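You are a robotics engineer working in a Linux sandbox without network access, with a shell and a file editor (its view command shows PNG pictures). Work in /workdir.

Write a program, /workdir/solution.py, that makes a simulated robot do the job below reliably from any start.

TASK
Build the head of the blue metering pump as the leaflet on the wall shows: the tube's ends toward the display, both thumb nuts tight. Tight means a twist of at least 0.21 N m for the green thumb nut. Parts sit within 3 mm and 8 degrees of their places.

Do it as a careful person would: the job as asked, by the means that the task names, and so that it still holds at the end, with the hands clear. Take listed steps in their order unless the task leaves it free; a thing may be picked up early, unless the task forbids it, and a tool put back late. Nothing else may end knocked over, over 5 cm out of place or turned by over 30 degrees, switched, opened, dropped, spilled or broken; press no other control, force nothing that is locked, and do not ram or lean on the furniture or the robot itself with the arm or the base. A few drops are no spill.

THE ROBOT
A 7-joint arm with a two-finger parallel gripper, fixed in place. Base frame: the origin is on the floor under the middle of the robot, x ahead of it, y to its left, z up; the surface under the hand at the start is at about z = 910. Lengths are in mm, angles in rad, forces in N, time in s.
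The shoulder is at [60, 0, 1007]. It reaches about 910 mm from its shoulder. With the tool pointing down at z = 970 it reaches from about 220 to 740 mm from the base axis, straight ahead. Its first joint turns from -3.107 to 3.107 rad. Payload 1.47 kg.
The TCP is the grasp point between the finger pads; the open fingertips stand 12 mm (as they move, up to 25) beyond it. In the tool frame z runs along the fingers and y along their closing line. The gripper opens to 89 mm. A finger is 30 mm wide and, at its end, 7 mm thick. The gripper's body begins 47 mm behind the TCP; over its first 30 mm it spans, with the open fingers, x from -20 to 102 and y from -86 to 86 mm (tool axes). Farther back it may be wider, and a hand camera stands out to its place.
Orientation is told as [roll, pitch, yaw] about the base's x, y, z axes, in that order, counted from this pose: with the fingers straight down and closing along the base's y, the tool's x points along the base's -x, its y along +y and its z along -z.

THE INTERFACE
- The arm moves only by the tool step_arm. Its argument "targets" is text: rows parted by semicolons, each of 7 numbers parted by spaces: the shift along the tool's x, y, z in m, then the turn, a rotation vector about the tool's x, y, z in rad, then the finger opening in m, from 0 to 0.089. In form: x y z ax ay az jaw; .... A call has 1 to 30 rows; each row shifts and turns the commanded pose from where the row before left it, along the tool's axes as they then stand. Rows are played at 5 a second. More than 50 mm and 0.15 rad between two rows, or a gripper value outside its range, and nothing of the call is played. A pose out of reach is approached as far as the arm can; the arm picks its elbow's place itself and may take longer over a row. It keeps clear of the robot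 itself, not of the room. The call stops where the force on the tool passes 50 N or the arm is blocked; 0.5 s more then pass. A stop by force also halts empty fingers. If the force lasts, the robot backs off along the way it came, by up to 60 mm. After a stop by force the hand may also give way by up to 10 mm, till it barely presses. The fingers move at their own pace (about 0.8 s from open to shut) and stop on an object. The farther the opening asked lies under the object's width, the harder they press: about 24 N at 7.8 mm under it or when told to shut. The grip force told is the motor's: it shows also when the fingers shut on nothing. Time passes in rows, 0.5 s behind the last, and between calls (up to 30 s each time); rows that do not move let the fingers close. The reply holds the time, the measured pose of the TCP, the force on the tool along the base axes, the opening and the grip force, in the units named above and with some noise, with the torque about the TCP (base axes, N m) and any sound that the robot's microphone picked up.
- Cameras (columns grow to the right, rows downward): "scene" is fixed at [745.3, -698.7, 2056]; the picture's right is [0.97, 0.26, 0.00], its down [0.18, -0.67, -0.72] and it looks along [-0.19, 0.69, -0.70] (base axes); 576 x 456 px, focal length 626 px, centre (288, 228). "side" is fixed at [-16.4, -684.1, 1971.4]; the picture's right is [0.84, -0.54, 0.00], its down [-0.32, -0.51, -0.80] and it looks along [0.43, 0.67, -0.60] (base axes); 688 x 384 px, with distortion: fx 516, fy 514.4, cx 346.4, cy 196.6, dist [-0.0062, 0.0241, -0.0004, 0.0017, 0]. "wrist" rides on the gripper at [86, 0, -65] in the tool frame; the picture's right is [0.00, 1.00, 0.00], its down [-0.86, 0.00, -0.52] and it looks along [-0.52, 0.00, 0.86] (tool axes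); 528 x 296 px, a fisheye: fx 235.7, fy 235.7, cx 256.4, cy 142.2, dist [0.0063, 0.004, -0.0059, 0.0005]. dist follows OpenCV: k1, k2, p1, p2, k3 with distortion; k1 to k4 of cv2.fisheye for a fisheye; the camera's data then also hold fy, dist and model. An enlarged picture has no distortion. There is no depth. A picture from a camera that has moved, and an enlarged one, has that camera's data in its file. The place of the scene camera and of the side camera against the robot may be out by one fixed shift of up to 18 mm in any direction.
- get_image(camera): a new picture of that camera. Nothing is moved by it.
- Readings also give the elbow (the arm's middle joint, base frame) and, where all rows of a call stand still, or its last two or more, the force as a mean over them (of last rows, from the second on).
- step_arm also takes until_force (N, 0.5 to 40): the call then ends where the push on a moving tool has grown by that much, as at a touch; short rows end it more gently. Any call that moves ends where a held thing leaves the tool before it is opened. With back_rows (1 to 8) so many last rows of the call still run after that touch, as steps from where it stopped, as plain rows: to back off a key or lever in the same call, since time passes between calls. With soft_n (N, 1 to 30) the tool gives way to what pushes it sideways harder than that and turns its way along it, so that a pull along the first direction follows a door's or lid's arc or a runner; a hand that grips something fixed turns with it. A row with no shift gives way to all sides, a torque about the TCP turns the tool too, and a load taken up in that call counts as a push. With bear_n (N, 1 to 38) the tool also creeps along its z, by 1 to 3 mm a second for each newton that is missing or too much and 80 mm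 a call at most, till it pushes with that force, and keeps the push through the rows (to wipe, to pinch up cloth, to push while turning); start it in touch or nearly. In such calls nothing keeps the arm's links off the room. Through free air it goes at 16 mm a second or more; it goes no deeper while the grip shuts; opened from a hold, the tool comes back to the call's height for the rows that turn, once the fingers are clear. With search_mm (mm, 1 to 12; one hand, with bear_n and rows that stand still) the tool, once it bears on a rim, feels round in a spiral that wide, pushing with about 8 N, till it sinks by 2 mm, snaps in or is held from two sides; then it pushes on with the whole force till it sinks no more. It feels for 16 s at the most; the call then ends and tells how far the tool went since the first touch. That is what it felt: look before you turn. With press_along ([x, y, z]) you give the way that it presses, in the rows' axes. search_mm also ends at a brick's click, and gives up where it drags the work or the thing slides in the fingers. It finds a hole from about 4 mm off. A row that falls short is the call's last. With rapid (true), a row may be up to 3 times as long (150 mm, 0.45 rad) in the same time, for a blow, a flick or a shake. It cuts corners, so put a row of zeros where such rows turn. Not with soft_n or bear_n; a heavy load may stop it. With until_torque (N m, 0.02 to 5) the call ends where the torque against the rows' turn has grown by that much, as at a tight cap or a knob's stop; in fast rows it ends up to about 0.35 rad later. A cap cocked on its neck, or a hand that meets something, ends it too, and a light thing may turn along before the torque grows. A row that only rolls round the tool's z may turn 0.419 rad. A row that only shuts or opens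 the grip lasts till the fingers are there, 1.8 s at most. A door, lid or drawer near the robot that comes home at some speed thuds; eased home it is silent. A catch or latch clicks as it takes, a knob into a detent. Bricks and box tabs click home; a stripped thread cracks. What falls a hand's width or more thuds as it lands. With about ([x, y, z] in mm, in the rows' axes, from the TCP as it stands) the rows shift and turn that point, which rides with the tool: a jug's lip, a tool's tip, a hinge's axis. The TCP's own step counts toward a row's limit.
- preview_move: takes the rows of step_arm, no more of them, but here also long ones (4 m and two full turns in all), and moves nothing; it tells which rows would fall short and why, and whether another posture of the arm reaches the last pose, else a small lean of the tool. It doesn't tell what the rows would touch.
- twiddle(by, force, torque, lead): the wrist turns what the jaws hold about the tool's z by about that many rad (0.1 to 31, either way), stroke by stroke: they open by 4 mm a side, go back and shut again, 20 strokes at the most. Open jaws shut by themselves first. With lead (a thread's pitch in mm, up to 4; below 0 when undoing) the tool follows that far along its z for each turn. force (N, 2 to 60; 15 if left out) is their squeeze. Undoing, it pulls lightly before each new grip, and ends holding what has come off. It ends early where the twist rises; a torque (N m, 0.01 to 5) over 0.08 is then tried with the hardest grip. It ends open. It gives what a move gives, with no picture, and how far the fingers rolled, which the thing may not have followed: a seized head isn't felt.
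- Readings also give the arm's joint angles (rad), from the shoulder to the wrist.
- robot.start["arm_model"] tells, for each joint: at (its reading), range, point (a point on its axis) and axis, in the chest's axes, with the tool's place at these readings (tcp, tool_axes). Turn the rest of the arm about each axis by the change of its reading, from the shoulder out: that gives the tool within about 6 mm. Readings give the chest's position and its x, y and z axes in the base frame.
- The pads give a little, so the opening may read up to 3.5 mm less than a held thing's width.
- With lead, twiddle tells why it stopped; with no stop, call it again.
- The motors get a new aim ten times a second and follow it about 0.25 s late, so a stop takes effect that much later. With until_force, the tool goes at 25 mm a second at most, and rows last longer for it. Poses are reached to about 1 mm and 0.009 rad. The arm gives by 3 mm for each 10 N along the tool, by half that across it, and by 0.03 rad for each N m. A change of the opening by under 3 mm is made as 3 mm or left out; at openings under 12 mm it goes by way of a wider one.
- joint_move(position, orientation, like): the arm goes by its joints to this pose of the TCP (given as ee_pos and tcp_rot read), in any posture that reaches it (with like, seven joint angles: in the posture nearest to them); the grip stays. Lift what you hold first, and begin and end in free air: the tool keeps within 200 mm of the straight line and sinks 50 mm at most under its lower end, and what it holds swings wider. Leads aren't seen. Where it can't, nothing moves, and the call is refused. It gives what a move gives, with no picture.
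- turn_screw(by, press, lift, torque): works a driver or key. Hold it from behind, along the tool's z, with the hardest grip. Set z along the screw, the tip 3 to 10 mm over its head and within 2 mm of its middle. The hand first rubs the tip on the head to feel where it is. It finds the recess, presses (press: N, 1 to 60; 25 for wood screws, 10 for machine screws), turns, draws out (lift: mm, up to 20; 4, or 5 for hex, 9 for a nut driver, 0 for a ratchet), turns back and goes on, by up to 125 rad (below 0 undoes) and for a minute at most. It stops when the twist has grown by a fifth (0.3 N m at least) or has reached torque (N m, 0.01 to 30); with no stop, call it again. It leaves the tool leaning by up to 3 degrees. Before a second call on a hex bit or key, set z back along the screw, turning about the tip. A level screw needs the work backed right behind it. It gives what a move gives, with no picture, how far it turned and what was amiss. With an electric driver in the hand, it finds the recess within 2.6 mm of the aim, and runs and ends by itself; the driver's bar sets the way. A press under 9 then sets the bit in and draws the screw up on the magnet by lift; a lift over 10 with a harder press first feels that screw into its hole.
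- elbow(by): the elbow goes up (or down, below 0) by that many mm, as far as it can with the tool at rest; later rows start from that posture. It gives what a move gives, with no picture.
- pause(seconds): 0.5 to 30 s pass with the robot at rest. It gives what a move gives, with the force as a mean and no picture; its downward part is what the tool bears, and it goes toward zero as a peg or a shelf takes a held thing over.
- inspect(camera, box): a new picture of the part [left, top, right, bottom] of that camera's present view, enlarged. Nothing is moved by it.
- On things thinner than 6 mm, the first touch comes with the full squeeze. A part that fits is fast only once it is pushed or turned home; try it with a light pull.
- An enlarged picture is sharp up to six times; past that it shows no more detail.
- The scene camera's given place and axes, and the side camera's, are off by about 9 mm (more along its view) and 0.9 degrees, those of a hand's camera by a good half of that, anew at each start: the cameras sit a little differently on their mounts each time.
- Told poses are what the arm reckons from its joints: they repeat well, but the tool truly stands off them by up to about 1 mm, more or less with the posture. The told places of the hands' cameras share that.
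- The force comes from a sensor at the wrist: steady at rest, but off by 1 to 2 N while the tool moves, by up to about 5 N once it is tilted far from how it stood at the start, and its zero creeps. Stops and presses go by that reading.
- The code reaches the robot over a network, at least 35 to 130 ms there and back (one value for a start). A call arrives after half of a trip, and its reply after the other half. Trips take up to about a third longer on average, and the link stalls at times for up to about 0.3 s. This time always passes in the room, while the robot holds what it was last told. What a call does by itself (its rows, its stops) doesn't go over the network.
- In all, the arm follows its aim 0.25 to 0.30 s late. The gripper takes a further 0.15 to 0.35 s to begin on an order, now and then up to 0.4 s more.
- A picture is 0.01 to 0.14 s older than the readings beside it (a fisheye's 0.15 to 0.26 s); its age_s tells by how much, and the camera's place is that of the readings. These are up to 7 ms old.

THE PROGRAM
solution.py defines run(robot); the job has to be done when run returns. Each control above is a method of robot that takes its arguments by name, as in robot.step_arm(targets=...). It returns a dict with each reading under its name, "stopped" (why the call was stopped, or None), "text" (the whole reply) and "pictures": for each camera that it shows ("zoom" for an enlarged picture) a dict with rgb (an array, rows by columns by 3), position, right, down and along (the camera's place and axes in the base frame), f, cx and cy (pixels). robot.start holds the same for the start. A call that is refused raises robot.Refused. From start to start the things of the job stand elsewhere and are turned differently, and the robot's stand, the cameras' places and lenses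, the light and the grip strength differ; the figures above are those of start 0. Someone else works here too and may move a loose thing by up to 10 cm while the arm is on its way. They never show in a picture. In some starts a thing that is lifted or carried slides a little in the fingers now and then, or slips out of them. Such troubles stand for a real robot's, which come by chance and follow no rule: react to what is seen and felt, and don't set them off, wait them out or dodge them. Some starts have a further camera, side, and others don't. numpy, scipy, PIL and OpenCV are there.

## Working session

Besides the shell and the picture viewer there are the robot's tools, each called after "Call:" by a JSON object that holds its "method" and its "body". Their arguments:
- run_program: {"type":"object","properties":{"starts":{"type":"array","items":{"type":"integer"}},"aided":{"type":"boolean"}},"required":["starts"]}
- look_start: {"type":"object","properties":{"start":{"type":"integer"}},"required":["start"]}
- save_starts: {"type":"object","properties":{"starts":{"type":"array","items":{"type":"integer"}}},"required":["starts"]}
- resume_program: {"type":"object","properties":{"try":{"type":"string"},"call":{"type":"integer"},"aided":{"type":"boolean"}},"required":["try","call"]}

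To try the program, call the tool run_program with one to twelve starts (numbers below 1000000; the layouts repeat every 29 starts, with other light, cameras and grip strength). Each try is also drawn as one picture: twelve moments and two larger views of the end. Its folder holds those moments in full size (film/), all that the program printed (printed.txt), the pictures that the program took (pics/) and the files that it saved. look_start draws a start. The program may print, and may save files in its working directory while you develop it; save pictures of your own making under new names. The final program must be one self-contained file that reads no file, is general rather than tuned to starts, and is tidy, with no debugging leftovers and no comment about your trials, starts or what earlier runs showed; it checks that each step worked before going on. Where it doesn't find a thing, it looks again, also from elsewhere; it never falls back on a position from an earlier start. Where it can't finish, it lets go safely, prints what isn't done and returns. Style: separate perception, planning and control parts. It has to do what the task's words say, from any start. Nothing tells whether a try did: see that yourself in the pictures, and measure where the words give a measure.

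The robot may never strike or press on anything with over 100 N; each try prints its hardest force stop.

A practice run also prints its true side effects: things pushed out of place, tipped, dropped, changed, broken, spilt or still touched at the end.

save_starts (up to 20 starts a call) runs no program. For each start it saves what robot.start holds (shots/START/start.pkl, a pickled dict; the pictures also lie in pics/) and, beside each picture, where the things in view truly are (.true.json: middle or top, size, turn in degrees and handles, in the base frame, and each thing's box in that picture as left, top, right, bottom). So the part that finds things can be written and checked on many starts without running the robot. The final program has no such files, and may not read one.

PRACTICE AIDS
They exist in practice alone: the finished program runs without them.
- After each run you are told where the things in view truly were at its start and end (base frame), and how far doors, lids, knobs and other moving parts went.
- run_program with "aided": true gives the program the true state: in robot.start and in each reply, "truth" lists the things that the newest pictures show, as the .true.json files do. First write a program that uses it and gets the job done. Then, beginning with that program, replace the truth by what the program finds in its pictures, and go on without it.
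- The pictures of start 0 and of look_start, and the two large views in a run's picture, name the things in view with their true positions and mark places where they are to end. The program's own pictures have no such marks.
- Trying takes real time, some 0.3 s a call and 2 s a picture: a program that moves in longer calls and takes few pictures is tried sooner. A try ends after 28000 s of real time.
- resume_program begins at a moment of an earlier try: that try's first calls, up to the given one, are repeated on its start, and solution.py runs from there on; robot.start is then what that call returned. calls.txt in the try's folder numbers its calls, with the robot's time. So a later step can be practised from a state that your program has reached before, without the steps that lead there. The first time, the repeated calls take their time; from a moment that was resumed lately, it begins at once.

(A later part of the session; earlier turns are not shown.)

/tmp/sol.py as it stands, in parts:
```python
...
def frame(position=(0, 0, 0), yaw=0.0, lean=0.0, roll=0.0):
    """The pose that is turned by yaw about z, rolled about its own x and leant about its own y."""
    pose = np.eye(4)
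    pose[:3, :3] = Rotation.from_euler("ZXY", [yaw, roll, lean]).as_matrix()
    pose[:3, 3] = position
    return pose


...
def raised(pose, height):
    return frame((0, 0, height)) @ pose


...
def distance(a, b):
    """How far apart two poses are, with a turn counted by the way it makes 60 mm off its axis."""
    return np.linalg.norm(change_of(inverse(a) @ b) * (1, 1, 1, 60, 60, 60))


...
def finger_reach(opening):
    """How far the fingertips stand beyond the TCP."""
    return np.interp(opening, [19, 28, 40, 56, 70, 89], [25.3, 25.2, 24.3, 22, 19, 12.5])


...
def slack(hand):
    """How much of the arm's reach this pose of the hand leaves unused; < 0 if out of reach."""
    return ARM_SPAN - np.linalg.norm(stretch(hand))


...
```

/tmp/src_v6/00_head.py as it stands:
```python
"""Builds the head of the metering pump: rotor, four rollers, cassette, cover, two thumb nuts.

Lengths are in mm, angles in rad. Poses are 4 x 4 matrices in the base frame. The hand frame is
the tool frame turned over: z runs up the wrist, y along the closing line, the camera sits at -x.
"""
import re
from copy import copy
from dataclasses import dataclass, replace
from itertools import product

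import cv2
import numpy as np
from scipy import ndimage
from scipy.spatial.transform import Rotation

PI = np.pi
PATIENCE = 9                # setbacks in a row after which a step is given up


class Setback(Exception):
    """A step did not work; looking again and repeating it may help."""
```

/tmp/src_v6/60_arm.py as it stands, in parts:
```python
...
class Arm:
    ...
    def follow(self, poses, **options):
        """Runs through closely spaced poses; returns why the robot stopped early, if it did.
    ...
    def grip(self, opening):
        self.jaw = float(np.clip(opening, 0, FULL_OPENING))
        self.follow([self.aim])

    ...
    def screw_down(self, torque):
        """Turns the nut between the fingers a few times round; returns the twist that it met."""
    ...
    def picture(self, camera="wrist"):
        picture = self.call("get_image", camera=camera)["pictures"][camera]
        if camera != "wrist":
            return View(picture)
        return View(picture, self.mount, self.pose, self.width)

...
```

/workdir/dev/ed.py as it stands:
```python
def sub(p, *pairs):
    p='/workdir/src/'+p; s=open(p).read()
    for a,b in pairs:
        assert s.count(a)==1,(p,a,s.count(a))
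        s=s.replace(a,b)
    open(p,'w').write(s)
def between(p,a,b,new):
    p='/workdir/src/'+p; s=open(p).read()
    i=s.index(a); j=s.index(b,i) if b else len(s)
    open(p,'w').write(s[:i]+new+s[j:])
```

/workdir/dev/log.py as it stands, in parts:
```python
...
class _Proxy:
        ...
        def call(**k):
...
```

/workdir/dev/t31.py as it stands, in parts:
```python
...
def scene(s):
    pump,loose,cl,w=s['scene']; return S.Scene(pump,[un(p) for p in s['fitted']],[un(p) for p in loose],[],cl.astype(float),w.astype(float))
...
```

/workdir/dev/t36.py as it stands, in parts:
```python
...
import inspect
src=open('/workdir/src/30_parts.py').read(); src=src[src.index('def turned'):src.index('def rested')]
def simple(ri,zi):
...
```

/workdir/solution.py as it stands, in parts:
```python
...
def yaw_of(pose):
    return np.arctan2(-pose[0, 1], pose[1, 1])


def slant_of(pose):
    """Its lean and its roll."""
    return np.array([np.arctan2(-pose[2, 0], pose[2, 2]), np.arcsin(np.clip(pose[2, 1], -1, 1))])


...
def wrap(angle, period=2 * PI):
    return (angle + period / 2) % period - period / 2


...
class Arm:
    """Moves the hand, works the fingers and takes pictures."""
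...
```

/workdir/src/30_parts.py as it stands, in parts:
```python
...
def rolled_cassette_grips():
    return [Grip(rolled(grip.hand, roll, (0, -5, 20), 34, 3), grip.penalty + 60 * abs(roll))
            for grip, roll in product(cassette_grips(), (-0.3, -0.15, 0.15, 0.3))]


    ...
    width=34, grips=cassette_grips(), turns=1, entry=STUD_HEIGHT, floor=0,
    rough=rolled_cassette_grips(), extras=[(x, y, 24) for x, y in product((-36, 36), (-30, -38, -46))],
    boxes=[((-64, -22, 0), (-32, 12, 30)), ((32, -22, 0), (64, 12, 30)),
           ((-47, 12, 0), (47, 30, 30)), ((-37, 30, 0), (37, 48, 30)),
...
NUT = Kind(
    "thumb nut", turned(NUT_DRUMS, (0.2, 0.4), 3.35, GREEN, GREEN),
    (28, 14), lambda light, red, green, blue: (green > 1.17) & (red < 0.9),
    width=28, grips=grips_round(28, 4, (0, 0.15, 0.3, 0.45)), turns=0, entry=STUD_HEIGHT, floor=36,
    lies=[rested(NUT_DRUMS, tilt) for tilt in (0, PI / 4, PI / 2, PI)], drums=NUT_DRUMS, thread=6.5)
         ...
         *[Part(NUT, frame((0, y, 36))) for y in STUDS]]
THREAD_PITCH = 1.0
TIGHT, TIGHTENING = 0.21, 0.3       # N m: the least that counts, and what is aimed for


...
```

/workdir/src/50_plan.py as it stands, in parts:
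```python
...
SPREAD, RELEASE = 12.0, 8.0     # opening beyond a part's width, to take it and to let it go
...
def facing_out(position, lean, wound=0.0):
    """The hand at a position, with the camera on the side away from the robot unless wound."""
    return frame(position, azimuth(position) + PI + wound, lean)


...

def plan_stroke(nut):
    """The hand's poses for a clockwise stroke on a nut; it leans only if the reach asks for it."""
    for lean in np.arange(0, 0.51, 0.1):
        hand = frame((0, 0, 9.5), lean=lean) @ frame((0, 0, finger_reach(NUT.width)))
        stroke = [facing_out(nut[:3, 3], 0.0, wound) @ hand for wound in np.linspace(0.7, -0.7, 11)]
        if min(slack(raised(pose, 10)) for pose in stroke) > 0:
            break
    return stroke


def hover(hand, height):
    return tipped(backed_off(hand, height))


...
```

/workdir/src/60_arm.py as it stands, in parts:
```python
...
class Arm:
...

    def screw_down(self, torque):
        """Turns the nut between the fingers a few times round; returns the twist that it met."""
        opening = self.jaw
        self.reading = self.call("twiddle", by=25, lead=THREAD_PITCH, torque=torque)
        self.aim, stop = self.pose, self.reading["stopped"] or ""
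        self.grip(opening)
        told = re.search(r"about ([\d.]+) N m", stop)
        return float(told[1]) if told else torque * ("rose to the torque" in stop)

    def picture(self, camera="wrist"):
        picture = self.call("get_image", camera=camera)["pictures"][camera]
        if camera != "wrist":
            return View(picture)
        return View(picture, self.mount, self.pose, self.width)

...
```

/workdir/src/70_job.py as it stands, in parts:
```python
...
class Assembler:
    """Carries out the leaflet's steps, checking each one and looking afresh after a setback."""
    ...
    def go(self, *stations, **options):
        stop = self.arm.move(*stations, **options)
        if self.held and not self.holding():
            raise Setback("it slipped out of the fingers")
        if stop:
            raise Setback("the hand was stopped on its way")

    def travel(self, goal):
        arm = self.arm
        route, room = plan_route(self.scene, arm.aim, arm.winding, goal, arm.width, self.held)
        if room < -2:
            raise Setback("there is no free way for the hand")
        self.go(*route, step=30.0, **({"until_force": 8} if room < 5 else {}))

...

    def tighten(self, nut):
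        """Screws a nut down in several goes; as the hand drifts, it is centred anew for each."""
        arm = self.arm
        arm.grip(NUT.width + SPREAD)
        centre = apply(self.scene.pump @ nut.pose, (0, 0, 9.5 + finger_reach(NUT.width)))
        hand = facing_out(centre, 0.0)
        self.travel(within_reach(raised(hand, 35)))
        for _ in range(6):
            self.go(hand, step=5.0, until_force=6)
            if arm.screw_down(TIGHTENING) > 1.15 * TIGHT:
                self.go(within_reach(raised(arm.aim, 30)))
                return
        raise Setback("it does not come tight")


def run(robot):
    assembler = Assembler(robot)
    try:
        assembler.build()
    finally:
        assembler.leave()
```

```bash
cd /workdir/dev; cat ed.py; cat > /tmp/p1.py <<'EOF'
from ed import *
sub('00_head.py', ("import re\n", ""))
sub('30_parts.py', ("rough=rolled_cassette_grips(), extras=[(x, y, 24) for x, y in product((-36, 36), (-30, -38, -46))],",
 "rough=rolled_cassette_grips(),\n    extras=[(x, y, 24) for x, y in product((-36, 36), (-30, -38, -46))],"))
between('50_plan.py', "def plan_stroke(nut):", "def hover(hand, height):", '''def plan_stroke(nut):
    """The hand's poses for a clockwise stroke on a nut; it leans only if the reach asks for it."""
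    for lean in np.arange(0, 0.51, 0.1):
        hand = frame((0, 0, 9.5), lean=lean) @ frame((0, 0, finger_reach(NUT.width)))
        stroke = [raised(facing_out(nut[:3, 3], 0.0, wound), THREAD_PITCH * wound / (2 * PI)) @ hand
                  for wound in np.linspace(0.7, -0.7, 11)]
        if min(slack(raised(pose, 10)) for pose in stroke) > 0:
            break
    return stroke


''')
between('60_arm.py', "    def screw_down(self, torque):", "    def picture(self", '''    def twist(self, stroke, torque):
        """Turns clockwise through the poses, up to this torque; returns the torque that it met."""
        before = self.reading["ft_torque"][2]
        stop = self.follow(stroke, until_torque=torque)
        if stop and "torque grew" not in stop:
            raise Setback("the hand was stopped in its turn")
        return torque if stop else self.reading["ft_torque"][2] - before

''')
between('70_job.py', "    def tighten(self, nut):", "def run(robot):", '''    def tighten(self, nut):
        """Screws a nut down stroke by stroke, until two in a row have met the twist asked for."""
        arm, stroke = self.arm, plan_stroke(self.scene.pump @ nut.pose)
        arm.grip(NUT.width + SPREAD)
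        self.travel(hover(stroke[0], 35))
        self.go(stroke[0], step=5.0, until_force=6)
        twists = [0.0]
        for _ in range(MOST_STROKES):
            arm.grip(NUT.width - 10)
            if abs(arm.width - NUT.width) > 3.5:
                arm.grip(NUT.width + SPREAD)
                raise Setback("the fingers did not close on it")
            twists.append(arm.twist(stroke[1:], TIGHTENING))
            arm.grip(NUT.width + RELEASE)
            if min(twists[-2:]) > 1.15 * TIGHT:
                self.go(hover(arm.aim, 30))
                return
            reached = np.argmin([distance(arm.aim, pose) for pose in stroke])
            arm.follow(stroke[reached::-1])
        raise Setback("it does not come tight")


''')
sub('30_parts.py', ("THREAD_PITCH = 1.0\n", "THREAD_PITCH = 1.0\nMOST_STROKES = 60                   # about twice as many as run a nut down its thread\n"))
EOF
PYTHONPATH=. python3 /tmp/p1.py; sed -n '/def plan_stroke/,/^def climb/p' ../src/50_plan.py; tail -42 ../src/70_job.py; grep -n "\bre\." ../src/*.py
```

```text
def sub(p, *pairs):
    p='/workdir/src/'+p; s=open(p).read()
    for a,b in pairs:
        assert s.count(a)==1,(p,a,s.count(a))
        s=s.replace(a,b)
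    open(p,'w').write(s)
def between(p,a,b,new):
    p='/workdir/src/'+p; s=open(p).read()
    i=s.index(a); j=s.index(b,i) if b else len(s)
    open(p,'w').write(s[:i]+new+s[j:])
def plan_stroke(nut):
    """The hand's poses for a clockwise stroke on a nut; it leans only if the reach asks for it."""
    for lean in np.arange(0, 0.51, 0.1):
        hand = frame((0, 0, 9.5), lean=lean) @ frame((0, 0, finger_reach(NUT.width)))
        stroke = [raised(facing_out(nut[:3, 3], 0.0, wound), THREAD_PITCH * wound / (2 * PI)) @ hand
                  for wound in np.linspace(0.7, -0.7, 11)]
        if min(slack(raised(pose, 10)) for pose in stroke) > 0:
            break
    return stroke


def hover(hand, height):
    return tipped(backed_off(hand, height))


def climb(hand, level):
        for _ in range(4):
            left = arm.aim[2, 3] - seated[2, 3]
            heights = [*np.arange(left - 1, max(left - 9, end), -1), *np.arange(left - 9, end, -4)]
            arm.follow([raised(arm.aim, height - left) for height in (*heights, end, end)],
                       until_force=5)
            if not self.holding():
                raise Setback("it slipped out of the fingers")
            if gap(arm.pose, seated) > 5:
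                raise Setback("it has slid off beside its seat")
            if arm.pose[2, 3] - seated[2, 3] < max(short, kind.thread) + 2.5:
                return
            arm.feel_for_hole()
        raise Setback("it does not go on")

    def tighten(self, nut):
        """Screws a nut down stroke by stroke, until two in a row have met the twist asked for."""
        arm, stroke = self.arm, plan_stroke(self.scene.pump @ nut.pose)
        arm.grip(NUT.width + SPREAD)
        self.travel(hover(stroke[0], 35))
        self.go(stroke[0], step=5.0, until_force=6)
        twists = [0.0]
        for _ in range(MOST_STROKES):
            arm.grip(NUT.width - 10)
            if abs(arm.width - NUT.width) > 3.5:
                arm.grip(NUT.width + SPREAD)
                raise Setback("the fingers did not close on it")
            twists.append(arm.twist(stroke[1:], TIGHTENING))
            arm.grip(NUT.width + RELEASE)
            if min(twists[-2:]) > 1.15 * TIGHT:
                self.go(hover(arm.aim, 30))
                return
            reached = np.argmin([distance(arm.aim, pose) for pose in stroke])
            arm.follow(stroke[reached::-1])
        raise Setback("it does not come tight")


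def run(robot):
    assembler = Assembler(robot)
    try:
        assembler.build()
    finally:
        assembler.leave()
```

```bash
cd /workdir/dev; cat > /tmp/p2.py <<'EOF'
from ed import *
sub('50_plan.py', ("np.linspace(0.7, -0.7, 11)", "np.linspace(0.7, -0.7, 13)"))
sub('70_job.py', ("            arm.follow(stroke[reached::-1])\n", "            self.go(*stroke[reached::-1])\n"))
EOF
PYTHONPATH=. python3 /tmp/p2.py
cat > one.py <<'EOF'

_t0=Assembler.tighten
def _tighten(self, nut):
    arm = self.arm
    _t0(self, nut)
    stroke = plan_stroke(self.scene.pump @ nut.pose)
    self.go(hover(stroke[0],30)); self.go(stroke[0], step=5.0, until_force=6)
    b=arm.call('pause',seconds=1)['ft_torque'][2]
    arm.grip(NUT.width - 10)
    c=self.scene.pump @ nut.pose
    out=[]; y0=yaw_of(arm.pose)
    for k in range(1,16):
        pose=frame(c[:3,3],-0.04*k)@frame(-c[:3,3])@stroke[0]
        arm.follow([pose]*3)
        out.append(f"{wrap(y0-yaw_of(arm.pose)):.2f}:{arm.reading['ft_torque'][2]-b:.2f}")
    print('  PROBE g=',arm.reading['grasp_force'],' '.join(out))
    arm.grip(NUT.width + 8)
    self.go(hover(arm.aim, 30))
Assembler.tighten = _tighten
EOF
cat >> log.py <<'EOF'

_tw=Arm.twist; _tws=[]
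def _twist(self,stroke,torque):
    try: out=_tw(self,stroke,torque)
    except Setback: print('  twists',' '.join(_tws)); _tws.clear(); raise
    _tws.append(f"{out:.2f}/{np.linalg.norm(self.reading['ft_force']):.0f}")
    if out>0.24: print(f"  twists n={len(_tws)} lean={slant_of(stroke[0])[0]:.1f}",' '.join(_tws),f"at {wrap(yaw_of(stroke[0])-yaw_of(self.pose))+0.117:.2f}"); _tws.clear()
    return out
Arm.twist=_twist
EOF
python3 mod.py /workdir/dev/one.py /workdir/dev/log.py; python3 -c "import ast;ast.parse(open('/workdir/solution.py').read())"; grep -n "set_down" -A8 ../runs/053_start28/log.txt | cut -c1-260 | head -50
```

```text
8:#171 t=277.0 set_down  at [114.4 698.6 945.4 y161 l-0]
9-  #174 t=288.8 step until_force=4 STOP=stopped in row 10: the force on the tool changed by as much as was ask  [477.3, 335.3, 945.3] w=34.0 F=[-0.4, -0.3, 0.5]
10-cassette: it lay badly, so it was first set down anew
11-#175 t=290.0 let_go  at [477.3 335.3 945.3 y-60 l-0]
12-#176 t=292.7 survey  at [441.0 302.1 1209.5 y-60 l-0]
13-  #211 calibrate: mount=[-3.96  0.2   2.31 -0.11 -0.09 -0.22]
14-  #211 map_bench: pump [349.1 591.7 978.2 y45 l-0] cov[314.4 782.1 931.5 y-45 l0]; cas[446.6 392.3 925.4 y-59 l-0]; thu[318.3 466.4 918.2 y0 l-0]; thu[334.7 302.0 918.2 y-0 l0]
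15-#211 t=328.7 install cassette at [324.7 541.5 1124.8 y-7 l0]
16-  #211 plan_transfer: hand=[480.2 327.0 946.7 y121 l-26] roll=0.00 wind=-1.69 slack=159 room=15.0 seat=[397.4 536.4 1014.5 y135 l-26]
--
29:#238 t=407.1 set_down  at [314.8 780.9 953.8 y-82 l38]
30-  #240 t=414.2 step until_force=4 STOP=stopped in row 10: the held thing left the tool  [149.7, 692.5, 943.5] w=46.0 F=[-0.4, 0.0, 0.6]
31-  LOW ELBOW 240 [264.0, 182.0, 1126.1]
32-cover: it lay badly, so it was first set down anew
33-#241 t=415.4 let_go  at [149.7 692.5 943.4 y-37 l37]
34-#242 t=418.1 survey  at [143.5 641.8 1209.9 y-37 l37]
35-  #243 t=419.9 elbo  STOP=None  [143.6, 641.9, 1209.8] w=58.0 F=[-0.2, 0.4, -0.1]
36-  #278 calibrate: mount=[-3.84  0.55  2.21 -0.06 -0.12 -0.28]
37-  #278 map_bench: pump [348.9 591.7 978.3 y45 l-0] cov[140.0 691.8 913.5 y-21 l0]; thu[318.7 466.6 918.4 y0 l-0]; thu[335.3 302.5 918.3 y0 l-0]
```

Call:
{"method": "run_program", "body": {"starts": [24,28,18,15,2,17,0,1,3,4,5,6]}}

```text
start 24: the program ran to its end; ended at 954 s after 514 calls; force stops 0; side effects: none; picture: runs/054_start24/film.png
truly, at the start (base frame, mm): yellow pump rotor middle [64.0, 567.0, 924.0], turned -127.0 degrees; pump roller middle [307.0, 516.0, 919.0], turned 91.0 degrees; pump roller middle [266.0, 473.0, 919.0], turned -9.0 degrees; pump roller middle [194.0, 468.0, 919.0], turned -82.0 degrees; pump roller middle [90.0, 624.0, 919.0], turned 155.0 degrees; red tube cassette middle [-15.0, 673.0, 925.0], turned -99.0 degrees; clear pump cover middle [145.0, 788.0, 931.0], turned -55.0 degrees; green thumb nut middle [452.0, 520.0, 918.0], turned 100.0 degrees; green thumb nut middle [127.0, 490.0, 918.0], turned 80.0 degrees; dirty beaker middle [509.0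, 453.0, 946.0], turned 15.0 degrees
truly, at the end (base frame, mm): yellow pump rotor middle [244.0, 625.0, 992.0], turned -45.0 degrees; pump roller middle [259.0, 641.0, 997.0], turned 77.0 degrees; pump roller middle [229.0, 610.0, 997.0], turned 8.0 degrees; pump roller middle [259.0, 610.0, 997.0], turned -61.0 degrees; pump roller middle [228.0, 641.0, 997.0], turned -165.0 degrees; red tube cassette middle [245.0, 626.0, 993.0], turned -45.0 degrees; clear pump cover middle [244.0, 626.0, 1011.0], turned -45.0 degrees; green thumb nut middle [206.0, 663.0, 1022.0], turned 125.0 degrees; green thumb nut middle [281.0, 588.0, 1022.0], turned 42.0 degrees; metering pump middle [244.0, 626.0, 971.0], turned -45.0 degrees; cover rest middle [145.0, 788.0, 919.0], turned -55.0 degrees; medium measuring cylinder middle [438.0, 764.0, 1010.0], turned -45.0 degrees; kitchen scale tare button middle [282.0, 869.0, 929.0], slid to -0.0 (shut 0.0, open 2.0); leaflet middle [466.0, 1011.0, 1285.0], turned -45.0 degrees; kitchen scale middle [304.0, 969.0, 919.0], turned -45.0 degrees; reagent bottle cap middle [558.0, 856.0, 1040.0], turned -53.0 degrees
truly, parts that move: kitchen scale tare button slides from 0 (shut) to 2 (open) mm: -0 at the start, -0 to -0 on the way, -0 at the end
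rotor: it is no longer where it lay | The pump head is built.

start 28: the program ran to its end; ended at 1097 s after 570 calls; force stops 0; side effects: none; picture: runs/054_start28/film.png
truly, at the start (base frame, mm): yellow pump rotor middle [138.0, 500.0, 924.0], turned -41.0 degrees; pump roller middle [531.0, 373.0, 919.0], turned -165.0 degrees; pump roller middle [396.0, 409.0, 919.0], turned -129.0 degrees; pump roller middle [436.0, 391.0, 919.0], turned 145.0 degrees; pump roller middle [422.0, 478.0, 919.0], turned -52.0 degrees; red tube cassette middle [173.0, 674.0, 925.0], turned 161.0 degrees; clear pump cover middle [314.0, 781.0, 931.0], turned -45.0 degrees; green thumb nut middle [319.0, 465.0, 918.0], turned -13.0 degrees; green thumb nut middle [335.0, 300.0, 918.0], turned 147.0 degrees
truly, at the end (base frame, mm): yellow pump rotor middle [350.0, 590.0, 992.0], turned -46.0 degrees; pump roller middle [365.0, 575.0, 997.0], turned -179.0 degrees; pump roller middle [334.0, 606.0, 997.0], turned -137.0 degrees; pump roller middle [334.0, 575.0, 997.0], turned 165.0 degrees; pump roller middle [365.0, 606.0, 997.0], turned -28.0 degrees; red tube cassette middle [350.0, 591.0, 993.0], turned -45.0 degrees; clear pump cover middle [350.0, 591.0, 1011.0], turned -45.0 degrees; green thumb nut middle [387.0, 553.0, 1022.0], turned -17.0 degrees; green thumb nut middle [312.0, 628.0, 1022.0], turned 152.0 degrees; metering pump middle [350.0, 591.0, 971.0], turned -45.0 degrees; cover rest middle [314.0, 781.0, 919.0], turned -45.0 degrees; medium measuring cylinder middle [544.0, 729.0, 1010.0], turned -45.0 degrees; kitchen scale tare button middle [388.0, 834.0, 929.0], slid to -0.0 (shut 0.0, open 2.0); leaflet middle [572.0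, 976.0, 1285.0], turned -45.0 degrees; kitchen scale middle [410.0, 934.0, 919.0], turned -45.0 degrees; reagent bottle cap middle [664.0, 821.0, 1040.0], turned -53.0 degrees
truly, parts that move: kitchen scale tare button slides from 0 (shut) to 2 (open) mm: -0 at the start, -0 to -0 on the way, -0 at the end; top wide drawer slides from 0 (shut) to 420 (open) mm: 0 at the start, 0 to 0 on the way, 0 at the end; middle wide drawer slides from 0 (shut) to 420 (open) mm: 0 at the start, 0 to 0 on the way, 0 at the end
cassette: it lay badly, so it was first set down anew | cover: it slipped out of the fingers | The pump head is built.

start 18: the program ran to its end; ended at 983 s after 522 calls; force stops 0; side effects: none; picture: runs/054_start18/film.png
truly, at the start (base frame, mm): yellow pump rotor middle [193.0, 439.0, 924.0], turned -65.0 degrees; pump roller middle [258.0, 520.0, 919.0], turned -135.0 degrees; pump roller middle [326.0, 408.0, 919.0], turned -24.0 degrees; pump roller middle [343.0, 462.0, 919.0], turned -58.0 degrees; pump roller middle [621.0, 279.0, 919.0], turned -118.0 degrees; red tube cassette middle [176.0, 629.0, 925.0], turned 179.0 degrees; clear pump cover middle [351.0, 705.0, 931.0], turned -55.0 degrees; green thumb nut middle [460.0, 300.0, 918.0], turned -56.0 degrees; green thumb nut middle [520.0, 445.0, 918.0], turned 81.0 degrees; metering pump middle [421.0, 520.0, 971.0], turned -45.0 degrees; cover rest middle [351.0, 705.0, 919.0], turned -55.0 degrees
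truly, at the end (base frame, mm): yellow pump rotor middle [420.0, 520.0, 992.0], turned -46.0 degrees; pump roller middle [404.0, 505.0, 997.0], turned -150.0 degrees; pump roller middle [405.0, 536.0, 997.0], turned -18.0 degrees; pump roller middle [436.0, 535.0, 997.0], turned -12.0 degrees; pump roller middle [435.0, 504.0, 997.0], turned -163.0 degrees; red tube cassette middle [421.0, 521.0, 993.0], turned -45.0 degrees; clear pump cover middle [420.0, 521.0, 1011.0], turned -45.0 degrees; green thumb nut middle [383.0, 557.0, 1022.0], turned -49.0 degrees; green thumb nut middle [458.0, 482.0, 1022.0], turned 33.0 degrees; metering pump middle [420.0, 520.0, 971.0], turned -45.0 degrees; cover rest middle [352.0, 706.0, 919.0], turned -55.0 degrees; medium measuring cylinder middle [615.0, 658.0, 1010.0], turned -45.0 degrees; kitchen scale tare button middle [459.0, 763.0, 929.0], slid to -0.0 (shut 0.0, open 2.0); leaflet middle [643.0, 905.0, 1285.0], turned -45.0 degrees; kitchen scale middle [480.0, 863.0, 919.0], turned -45.0 degrees; reagent bottle cap middle [735.0, 750.0, 1040.0], turned -53.0 degrees
truly, parts that move: kitchen scale tare button slides from 0 (shut) to 2 (open) mm: -0 at the start, -0 to -0 on the way, -0 at the end; top wide drawer slides from 0 (shut) to 420 (open) mm: 0 at the start, 0 to 0 on the way, 0 at the end; middle wide drawer slides from 0 (shut) to 420 (open) mm: 0 at the start, 0 to 0 on the way, 0 at the end
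thumb nut: it slipped out of the fingers | The pump head is built.

start 15: the program ran to its end; ended at 1014 s after 520 calls; force stops 0; side effects: none; picture: runs/054_start15/film.png
truly, at the start (base frame, mm): yellow pump rotor middle [178.0, 402.0, 924.0], turned 104.0 degrees; pump roller middle [261.0, 290.0, 919.0], turned 178.0 degrees; pump roller middle [374.0, 362.0, 919.0], turned 9.0 degrees; pump roller middle [292.0, 369.0, 919.0], turned -93.0 degrees; pump roller middle [458.0, 411.0, 919.0], turned 28.0 degrees; red tube cassette middle [130.0, 548.0, 925.0], turned 21.0 degrees; clear pump cover middle [389.0, 663.0, 931.0], turned -44.0 degrees; green thumb nut middle [412.0, 292.0, 918.0], turned 0.0 degrees; green thumb nut middle [413.0, 390.0, 918.0], turned -157.0 degrees; metering pump middle [350.0, 520.0, 971.0], turned -45.0 degrees
truly, at the end (base frame, mm): yellow pump rotor middle [350.0, 520.0, 992.0], turned 136.0 degrees; pump roller middle [365.0, 505.0, 997.0], turned -167.0 degrees; pump roller middle [333.0, 535.0, 997.0], turned 59.0 degrees; pump roller middle [334.0, 504.0, 997.0], turned -145.0 degrees; pump roller middle [365.0, 536.0, 997.0], turned 11.0 degrees; red tube cassette middle [350.0, 521.0, 993.0], turned -45.0 degrees; clear pump cover middle [350.0, 521.0, 1011.0], turned -45.0 degrees; green thumb nut middle [313.0, 558.0, 1022.0], turned 6.0 degrees; green thumb nut middle [387.0, 482.0, 1022.0], turned -151.0 degrees; metering pump middle [350.0, 520.0, 971.0], turned -45.0 degrees; cover rest middle [390.0, 663.0, 919.0], turned -44.0 degrees; medium measuring cylinder middle [544.0, 658.0, 1010.0], turned -45.0 degrees; kitchen scale tare button middle [388.0, 763.0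, 929.0], slid to -0.0 (shut 0.0, open 2.0); leaflet middle [572.0, 905.0, 1285.0], turned -45.0 degrees; kitchen scale middle [410.0, 863.0, 919.0], turned -45.0 degrees; reagent bottle cap middle [664.0, 750.0, 1040.0], turned -53.0 degrees
truly, parts that move: kitchen scale tare button slides from 0 (shut) to 2 (open) mm: -0 at the start, -0 to -0 on the way, -0 at the end
roller: it slipped out of the fingers | The pump head is built.

start 2: the program ran to its end; ended at 1104 s after 544 calls; force stops 0; side effects: none; picture: runs/054_start2/film.png
truly, at the start (base frame, mm): yellow pump rotor middle [9.0, 507.0, 924.0], turned 171.0 degrees; pump roller middle [435.0, 364.0, 919.0], turned -136.0 degrees; pump roller middle [143.0, 499.0, 919.0], turned -78.0 degrees; pump roller middle [258.0, 418.0, 919.0], turned -86.0 degrees; pump roller middle [175.0, 322.0, 919.0], turned 44.0 degrees; red tube cassette middle [66.0, 671.0, 925.0], turned -144.0 degrees; clear pump cover middle [192.0, 752.0, 931.0], turned -72.0 degrees; green thumb nut middle [246.0, 291.0, 918.0], turned -48.0 degrees; green thumb nut middle [139.0, 430.0, 918.0], turned 96.0 degrees; dirty beaker middle [509.0, 382.0, 946.0], turned 15.0 degrees; metering pump middle [244.0, 555.0, 971.0], turned -45.0 degrees
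truly, at the end (base frame, mm): yellow pump rotor middle [244.0, 556.0, 992.0], turned -136.0 degrees; pump roller middle [259.0, 540.0, 997.0], turned -179.0 degrees; pump roller middle [260.0, 571.0, 997.0], turned -61.0 degrees; pump roller middle [229.0, 571.0, 997.0], turned -68.0 degrees; pump roller middle [228.0, 541.0, 997.0], turned 62.0 degrees; red tube cassette middle [245.0, 556.0, 993.0], turned -45.0 degrees; clear pump cover middle [243.0, 556.0, 1011.0], turned -45.0 degrees; green thumb nut middle [206.0, 593.0, 1022.0], turned -51.0 degrees; green thumb nut middle [281.0, 518.0, 1022.0], turned 63.0 degrees; metering pump middle [244.0, 555.0, 971.0], turned -45.0 degrees; cover rest middle [192.0, 752.0, 919.0], turned -72.0 degrees; medium measuring cylinder middle [438.0, 693.0, 1010.0], turned -45.0 degrees; kitchen scale tare button middle [282.0, 798.0, 929.0], slid to -0.0 (shut 0.0, open 2.0); leaflet middle [466.0, 940.0, 1285.0], turned -45.0 degrees; kitchen scale middle [304.0, 898.0, 919.0], turned -45.0 degrees; reagent bottle cap middle [558.0, 785.0, 1040.0], turned -53.0 degrees
truly, parts that move: kitchen scale tare button slides from 0 (shut) to 2 (open) mm: -0 at the start, -0 to -0 on the way, -0 at the end
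cassette: it does not go on | The pump head is built.

start 17: the program ran to its end; ended at 1058 s after 527 calls; force stops 0; side effects: none; picture: runs/054_start17/film.png
truly, at the start (base frame, mm): yellow pump rotor middle [93.0, 474.0, 924.0], turned -168.0 degrees; pump roller middle [229.0, 400.0, 919.0], turned 5.0 degrees; pump roller middle [325.0, 432.0, 919.0], turned 138.0 degrees; pump roller middle [201.0, 311.0, 919.0], turned -54.0 degrees; pump roller middle [346.0, 273.0, 919.0], turned 114.0 degrees; red tube cassette middle [15.0, 589.0, 925.0], turned 91.0 degrees; clear pump cover middle [107.0, 757.0, 931.0], turned -64.0 degrees; green thumb nut middle [143.0, 340.0, 918.0], turned -45.0 degrees; green thumb nut middle [447.0, 467.0, 918.0], turned -78.0 degrees; metering pump middle [244.0, 555.0, 971.0], turned -45.0 degrees
truly, at the end (base frame, mm): yellow pump rotor middle [244.0, 556.0, 992.0], turned -134.0 degrees; pump roller middle [229.0, 571.0, 997.0], turned 53.0 degrees; pump roller middle [259.0, 571.0, 997.0], turned 148.0 degrees; pump roller middle [229.0, 540.0, 997.0], turned -36.0 degrees; pump roller middle [260.0, 541.0, 997.0], turned 126.0 degrees; red tube cassette middle [244.0, 556.0, 993.0], turned -45.0 degrees; clear pump cover middle [245.0, 555.0, 1011.0], turned -45.0 degrees; green thumb nut middle [207.0, 593.0, 1022.0], turned -82.0 degrees; green thumb nut middle [281.0, 518.0, 1022.0], turned -111.0 degrees; metering pump middle [244.0, 555.0, 971.0], turned -45.0 degrees; medium measuring cylinder middle [438.0, 693.0, 1010.0], turned -45.0 degrees; cover rest middle [107.0, 757.0, 919.0], turned -64.0 degrees; kitchen scale tare button middle [282.0, 798.0, 929.0],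 slid to -0.0 (shut 0.0, open 2.0); leaflet middle [466.0, 940.0, 1285.0], turned -45.0 degrees; kitchen scale middle [304.0, 898.0, 919.0], turned -45.0 degrees; reagent bottle cap middle [558.0, 785.0, 1040.0], turned -53.0 degrees
truly, parts that move: kitchen scale tare button slides from 0 (shut) to 2 (open) mm: -0 at the start, -0 to -0 on the way, -0 at the end; top wide drawer slides from 0 (shut) to 420 (open) mm: 0 at the start, 0 to 0 on the way, 0 at the end; middle wide drawer slides from 0 (shut) to 420 (open) mm: 0 at the start, 0 to 0 on the way, 0 at the end
cover: the pump is not where it was | The pump head is built.

start 0: the program ran to its end; ended at 912 s after 480 calls; force stops 0; side effects: none; picture: runs/054_start0/film.png
truly, at the start (base frame, mm): yellow pump rotor middle [412.0, 350.0, 924.0], turned 43.0 degrees; pump roller middle [457.0, 104.0, 919.0], turned -21.0 degrees; pump roller middle [312.0, 78.0, 919.0], turned -62.0 degrees; pump roller middle [274.0, 333.0, 919.0], turned 169.0 degrees; pump roller middle [547.0, 19.0, 919.0], turned 140.0 degrees; red tube cassette middle [458.0, 492.0, 925.0], turned 81.0 degrees; clear pump cover middle [635.0, 305.0, 931.0], turned -92.0 degrees; green thumb nut middle [368.0, 218.0, 918.0], turned -67.0 degrees; green thumb nut middle [390.0, 138.0, 918.0], turned -67.0 degrees; dirty beaker middle [580.0, -90.0, 946.0], turned -30.0 degrees
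truly, at the end (base frame, mm): yellow pump rotor middle [515.0, 220.0, 992.0], turned 1.0 degrees; pump roller middle [537.0, 219.0, 997.0], turned -28.0 degrees; pump roller middle [493.0, 220.0, 997.0], turned -118.0 degrees; pump roller middle [515.0, 197.0, 997.0], turned 165.0 degrees; pump roller middle [514.0, 241.0, 997.0], turned 136.0 degrees; red tube cassette middle [516.0, 220.0, 993.0], turned -90.0 degrees; clear pump cover middle [514.0, 221.0, 1011.0], turned -90.0 degrees; green thumb nut middle [515.0, 167.0, 1022.0], turned -77.0 degrees; green thumb nut middle [514.0, 273.0, 1022.0], turned -73.0 degrees; metering pump middle [514.0, 220.0, 971.0], turned -90.0 degrees; cover rest middle [635.0, 305.0, 919.0], turned -92.0 degrees; medium measuring cylinder middle [750.0, 180.0, 1010.0], turned -90.0 degrees; kitchen scale tare button middle [714.0, 365.0, 929.0], slid to -0.0 (shut 0.0, open 2.0); leaflet middle [945.0, 335.0, 1285.0], turned -90.0 degrees; kitchen scale middle [800.0, 420.0, 919.0], turned -90.0 degrees; reagent bottle cap middle [900.0, 160.0, 1040.0], turned -98.0 degrees
truly, parts that move: kitchen scale tare button slides from 0 (shut) to 2 (open) mm: -0 at the start, -0 to -0 on the way, -0 at the end; top wide drawer slides from 0 (shut) to 420 (open) mm: 0 at the start, 0 to 0 on the way, 0 at the end; middle wide drawer slides from 0 (shut) to 420 (open) mm: 0 at the start, 0 to 0 on the way, 0 at the end
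The pump head is built.

start 1: the program ran to its end; ended at 1110 s after 570 calls; force stops 0; side effects: none; picture: runs/054_start1/film.png
truly, at the start (base frame, mm): yellow pump rotor middle [146.0, 487.0, 924.0], turned 25.0 degrees; pump roller middle [253.0, 541.0, 919.0], turned -35.0 degrees; pump roller middle [355.0, 319.0, 919.0], turned -131.0 degrees; pump roller middle [502.0, 267.0, 919.0], turned -103.0 degrees; pump roller middle [338.0, 257.0, 919.0], turned 52.0 degrees; red tube cassette middle [240.0, 334.0, 925.0], turned -130.0 degrees; clear pump cover middle [272.0, 666.0, 931.0], turned -65.0 degrees; green thumb nut middle [470.0, 196.0, 918.0], turned 86.0 degrees; green thumb nut middle [402.0, 560.0, 918.0], turned -25.0 degrees; metering pump middle [350.0, 449.0, 971.0], turned -45.0 degrees
truly, at the end (base frame, mm): yellow pump rotor middle [350.0, 448.0, 992.0], turned 44.0 degrees; pump roller middle [335.0, 464.0, 997.0], turned 105.0 degrees; pump roller middle [366.0, 463.0, 997.0], turned -110.0 degrees; pump roller middle [335.0, 433.0, 997.0], turned -93.0 degrees; pump roller middle [366.0, 433.0, 997.0], turned 75.0 degrees; red tube cassette middle [350.0, 449.0, 993.0], turned -46.0 degrees; clear pump cover middle [350.0, 449.0, 1011.0], turned -45.0 degrees; green thumb nut middle [313.0, 486.0, 1022.0], turned 83.0 degrees; green thumb nut middle [387.0, 411.0, 1022.0], turned -28.0 degrees; metering pump middle [350.0, 449.0, 971.0], turned -45.0 degrees; medium measuring cylinder middle [544.0, 587.0, 1010.0], turned -45.0 degrees; cover rest middle [272.0, 666.0, 919.0], turned -65.0 degrees; kitchen scale tare button middle [388.0, 692.0, 929.0], slid to -0.0 (shut 0.0, open 2.0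); leaflet middle [572.0, 834.0, 1285.0], turned -45.0 degrees; kitchen scale middle [410.0, 792.0, 919.0], turned -45.0 degrees; reagent bottle cap middle [665.0, 679.0, 1040.0], turned -53.0 degrees
truly, parts that move: kitchen scale tare button slides from 0 (shut) to 2 (open) mm: -0 at the start, -0 to -0 on the way, -0 at the end; top wide drawer slides from 0 (shut) to 420 (open) mm: 0 at the start, 0 to 0 on the way, 0 at the end; middle wide drawer slides from 0 (shut) to 420 (open) mm: 0 at the start, 0 to 0 on the way, 0 at the end
roller: it is not seen in the fingers | roller: it is no longer where it lay | The pump head is built.

start 3: the program ran to its end; ended at 939 s after 486 calls; force stops 0; side effects: none; picture: runs/054_start3/film.png
truly, at the start (base frame, mm): yellow pump rotor middle [418.0, 147.0, 924.0], turned -87.0 degrees; pump roller middle [397.0, 350.0, 919.0], turned 157.0 degrees; pump roller middle [522.0, 140.0, 919.0], turned -159.0 degrees; pump roller middle [395.0, 50.0, 919.0], turned -176.0 degrees; pump roller middle [475.0, 381.0, 919.0], turned 134.0 degrees; red tube cassette middle [448.0, 482.0, 925.0], turned -28.0 degrees; clear pump cover middle [593.0, 453.0, 931.0], turned -97.0 degrees; green thumb nut middle [678.0, 117.0, 918.0], turned 9.0 degrees; green thumb nut middle [584.0, 155.0, 918.0], turned 141.0 degrees; dirty beaker middle [580.0, -40.0, 946.0], turned -30.0 degrees
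truly, at the end (base frame, mm): yellow pump rotor middle [515.0, 270.0, 992.0], turned -90.0 degrees; pump roller middle [493.0, 270.0, 997.0], turned 130.0 degrees; pump roller middle [515.0, 292.0, 997.0], turned -164.0 degrees; pump roller middle [515.0, 248.0, 997.0], turned -173.0 degrees; pump roller middle [537.0, 270.0, 997.0], turned 137.0 degrees; red tube cassette middle [517.0, 270.0, 993.0], turned -90.0 degrees; clear pump cover middle [515.0, 270.0, 1011.0], turned -90.0 degrees; green thumb nut middle [516.0, 323.0, 1022.0], turned -7.0 degrees; green thumb nut middle [515.0, 217.0, 1022.0], turned 126.0 degrees; metering pump middle [515.0, 270.0, 971.0], turned -90.0 degrees; cover rest middle [593.0, 453.0, 919.0], turned -97.0 degrees; medium measuring cylinder middle [750.0, 230.0, 1010.0], turned -90.0 degrees; kitchen scale tare button middle [714.0, 415.0, 929.0], slid to -0.0 (shut 0.0, open 2.0); leaflet middle [945.0, 385.0, 1285.0], turned -90.0 degrees; kitchen scale middle [800.0, 470.0, 919.0], turned -90.0 degrees; reagent bottle cap middle [900.0, 210.0, 1040.0], turned -98.0 degrees
truly, parts that move: kitchen scale tare button slides from 0 (shut) to 2 (open) mm: -0 at the start, -0 to -0 on the way, -0 at the end; top wide drawer slides from 0 (shut) to 420 (open) mm: 0 at the start, 0 to 0 on the way, 0 at the end; middle wide drawer slides from 0 (shut) to 420 (open) mm: 0 at the start, 0 to 0 on the way, 0 at the end
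The pump head is built.

start 4: the program ran to its end; ended at 1058 s after 534 calls; force stops 0; side effects: none; picture: runs/054_start4/film.png
truly, at the start (base frame, mm): yellow pump rotor middle [309.0, 296.0, 924.0], turned 25.0 degrees; pump roller middle [289.0, 380.0, 919.0], turned 73.0 degrees; pump roller middle [379.0, 101.0, 919.0], turned 178.0 degrees; pump roller middle [495.0, -9.0, 919.0], turned -100.0 degrees; pump roller middle [366.0, 165.0, 919.0], turned -168.0 degrees; red tube cassette middle [398.0, 442.0, 925.0], turned 94.0 degrees; clear pump cover middle [570.0, 411.0, 931.0], turned -79.0 degrees; green thumb nut middle [584.0, 266.0, 918.0], turned -69.0 degrees; green thumb nut middle [364.0, -50.0, 918.0], turned 111.0 degrees; metering pump middle [465.0, 220.0, 971.0], turned -90.0 degrees; dirty beaker middle [530.0, -90.0, 946.0], turned -30.0 degrees
truly, at the end (base frame, mm): yellow pump rotor middle [466.0, 220.0, 992.0], turned 89.0 degrees; pump roller middle [466.0, 198.0, 997.0], turned 77.0 degrees; pump roller middle [466.0, 242.0, 997.0], turned -154.0 degrees; pump roller middle [444.0, 221.0, 997.0], turned -97.0 degrees; pump roller middle [488.0, 220.0, 997.0], turned 137.0 degrees; red tube cassette middle [467.0, 220.0, 993.0], turned -90.0 degrees; clear pump cover middle [466.0, 220.0, 1011.0], turned -90.0 degrees; green thumb nut middle [465.0, 167.0, 1022.0], turned -78.0 degrees; green thumb nut middle [465.0, 273.0, 1022.0], turned 93.0 degrees; metering pump middle [465.0, 220.0, 971.0], turned -90.0 degrees; medium measuring cylinder middle [700.0, 180.0, 1010.0], turned -90.0 degrees; cover rest middle [570.0, 411.0, 919.0], turned -79.0 degrees; kitchen scale tare button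 middle [664.0, 365.0, 929.0], slid to -0.0 (shut 0.0, open 2.0); leaflet middle [895.0, 335.0, 1285.0], turned -90.0 degrees; kitchen scale middle [750.0, 420.0, 919.0], turned -90.0 degrees; reagent bottle cap middle [850.0, 160.0, 1040.0], turned -98.0 degrees
truly, parts that move: kitchen scale tare button slides from 0 (shut) to 2 (open) mm: -0 at the start, -0 to -0 on the way, -0 at the end; middle wide drawer slides from 0 (shut) to 420 (open) mm: 0 at the start, 0 to 0 on the way, 0 at the end
rotor: it slipped out of the fingers | The pump head is built.

start 5: the program ran to its end; ended at 1064 s after 536 calls; force stops 0; side effects: none; picture: runs/054_start5/film.png
truly, at the start (base frame, mm): yellow pump rotor middle [323.0, 462.0, 924.0], turned 113.0 degrees; pump roller middle [394.0, 355.0, 919.0], turned -143.0 degrees; pump roller middle [417.0, 53.0, 919.0], turned 3.0 degrees; pump roller middle [391.0, 261.0, 919.0], turned -3.0 degrees; pump roller middle [334.0, 225.0, 919.0], turned 166.0 degrees; red tube cassette middle [468.0, 468.0, 925.0], turned 33.0 degrees; clear pump cover middle [611.0, 444.0, 931.0], turned -96.0 degrees; green thumb nut middle [368.0, 123.0, 918.0], turned -28.0 degrees; green thumb nut middle [531.0, 123.0, 918.0], turned 90.0 degrees; dirty beaker middle [580.0, -40.0, 946.0], turned -30.0 degrees; metering pump middle [515.0, 270.0, 971.0], turned -90.0 degrees
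truly, at the end (base frame, mm): yellow pump rotor middle [515.0, 270.0, 992.0], turned 180.0 degrees; pump roller middle [516.0, 292.0, 997.0], turned 162.0 degrees; pump roller middle [515.0, 248.0, 997.0], turned 6.0 degrees; pump roller middle [537.0, 270.0, 997.0], turned 30.0 degrees; pump roller middle [493.0, 270.0, 997.0], turned 165.0 degrees; red tube cassette middle [516.0, 270.0, 993.0], turned -90.0 degrees; clear pump cover middle [516.0, 270.0, 1011.0], turned -90.0 degrees; green thumb nut middle [515.0, 323.0, 1022.0], turned -36.0 degrees; green thumb nut middle [515.0, 217.0, 1022.0], turned 80.0 degrees; metering pump middle [515.0, 270.0, 971.0], turned -90.0 degrees; cover rest middle [611.0, 444.0, 919.0], turned -96.0 degrees; medium measuring cylinder middle [750.0, 230.0, 1010.0], turned -90.0 degrees; kitchen scale tare button middle [714.0, 415.0, 929.0], slid to -0.0 (shut 0.0, open 2.0); leaflet middle [945.0, 385.0, 1285.0], turned -90.0 degrees; kitchen scale middle [800.0, 470.0, 919.0], turned -90.0 degrees; reagent bottle cap middle [900.0, 210.0, 1040.0], turned -98.0 degrees
truly, parts that move: kitchen scale tare button slides from 0 (shut) to 2 (open) mm: -0 at the start, -0 to -0 on the way, -0 at the end; top wide drawer slides from 0 (shut) to 420 (open) mm: 0 at the start, 0 to 0 on the way, 0 at the end; middle wide drawer slides from 0 (shut) to 420 (open) mm: 0 at the start, 0 to 0 on the way, 0 at the end
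roller: it is not seen in the fingers | The pump head is built.

start 6: the program ran to its end; ended at 969 s after 486 calls; force stops 0; side effects: none; picture: runs/054_start6/film.png
truly, at the start (base frame, mm): yellow pump rotor middle [295.0, 271.0, 924.0], turned 84.0 degrees; pump roller middle [353.0, 205.0, 919.0], turned -10.0 degrees; pump roller middle [464.0, 10.0, 919.0], turned -142.0 degrees; pump roller middle [376.0, 247.0, 919.0], turned 69.0 degrees; pump roller middle [332.0, 85.0, 919.0], turned -104.0 degrees; red tube cassette middle [494.0, 395.0, 925.0], turned -115.0 degrees; clear pump cover middle [641.0, 264.0, 931.0], turned -92.0 degrees; green thumb nut middle [637.0, 39.0, 918.0], turned 68.0 degrees; green thumb nut middle [419.0, 98.0, 918.0], turned -111.0 degrees; dirty beaker middle [580.0, -140.0, 946.0], turned -30.0 degrees; metering pump middle [515.0, 170.0, 971.0], turned -90.0 degrees
truly, at the end (base frame, mm): yellow pump rotor middle [515.0, 170.0, 992.0], turned 90.0 degrees; pump roller middle [515.0, 192.0, 997.0], turned -15.0 degrees; pump roller middle [493.0, 170.0, 997.0], turned -109.0 degrees; pump roller middle [537.0, 170.0, 997.0], turned 103.0 degrees; pump roller middle [516.0, 148.0, 997.0], turned -75.0 degrees; red tube cassette middle [516.0, 170.0, 993.0], turned -90.0 degrees; clear pump cover middle [515.0, 170.0, 1011.0], turned -90.0 degrees; green thumb nut middle [515.0, 223.0, 1022.0], turned 48.0 degrees; green thumb nut middle [515.0, 117.0, 1022.0], turned -129.0 degrees; metering pump middle [515.0, 170.0, 971.0], turned -90.0 degrees; cover rest middle [641.0, 264.0, 919.0], turned -92.0 degrees; medium measuring cylinder middle [750.0, 130.0, 1010.0], turned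 -90.0 degrees; kitchen scale tare button middle [714.0, 315.0, 929.0], slid to -0.0 (shut 0.0, open 2.0); leaflet middle [945.0, 285.0, 1285.0], turned -90.0 degrees; kitchen scale middle [800.0, 370.0, 919.0], turned -90.0 degrees; reagent bottle cap middle [900.0, 110.0, 1040.0], turned -98.0 degrees
truly, parts that move: kitchen scale tare button slides from 0 (shut) to 2 (open) mm: -0 at the start, -0 to -0 on the way, -0 at the end
The pump head is built.
```

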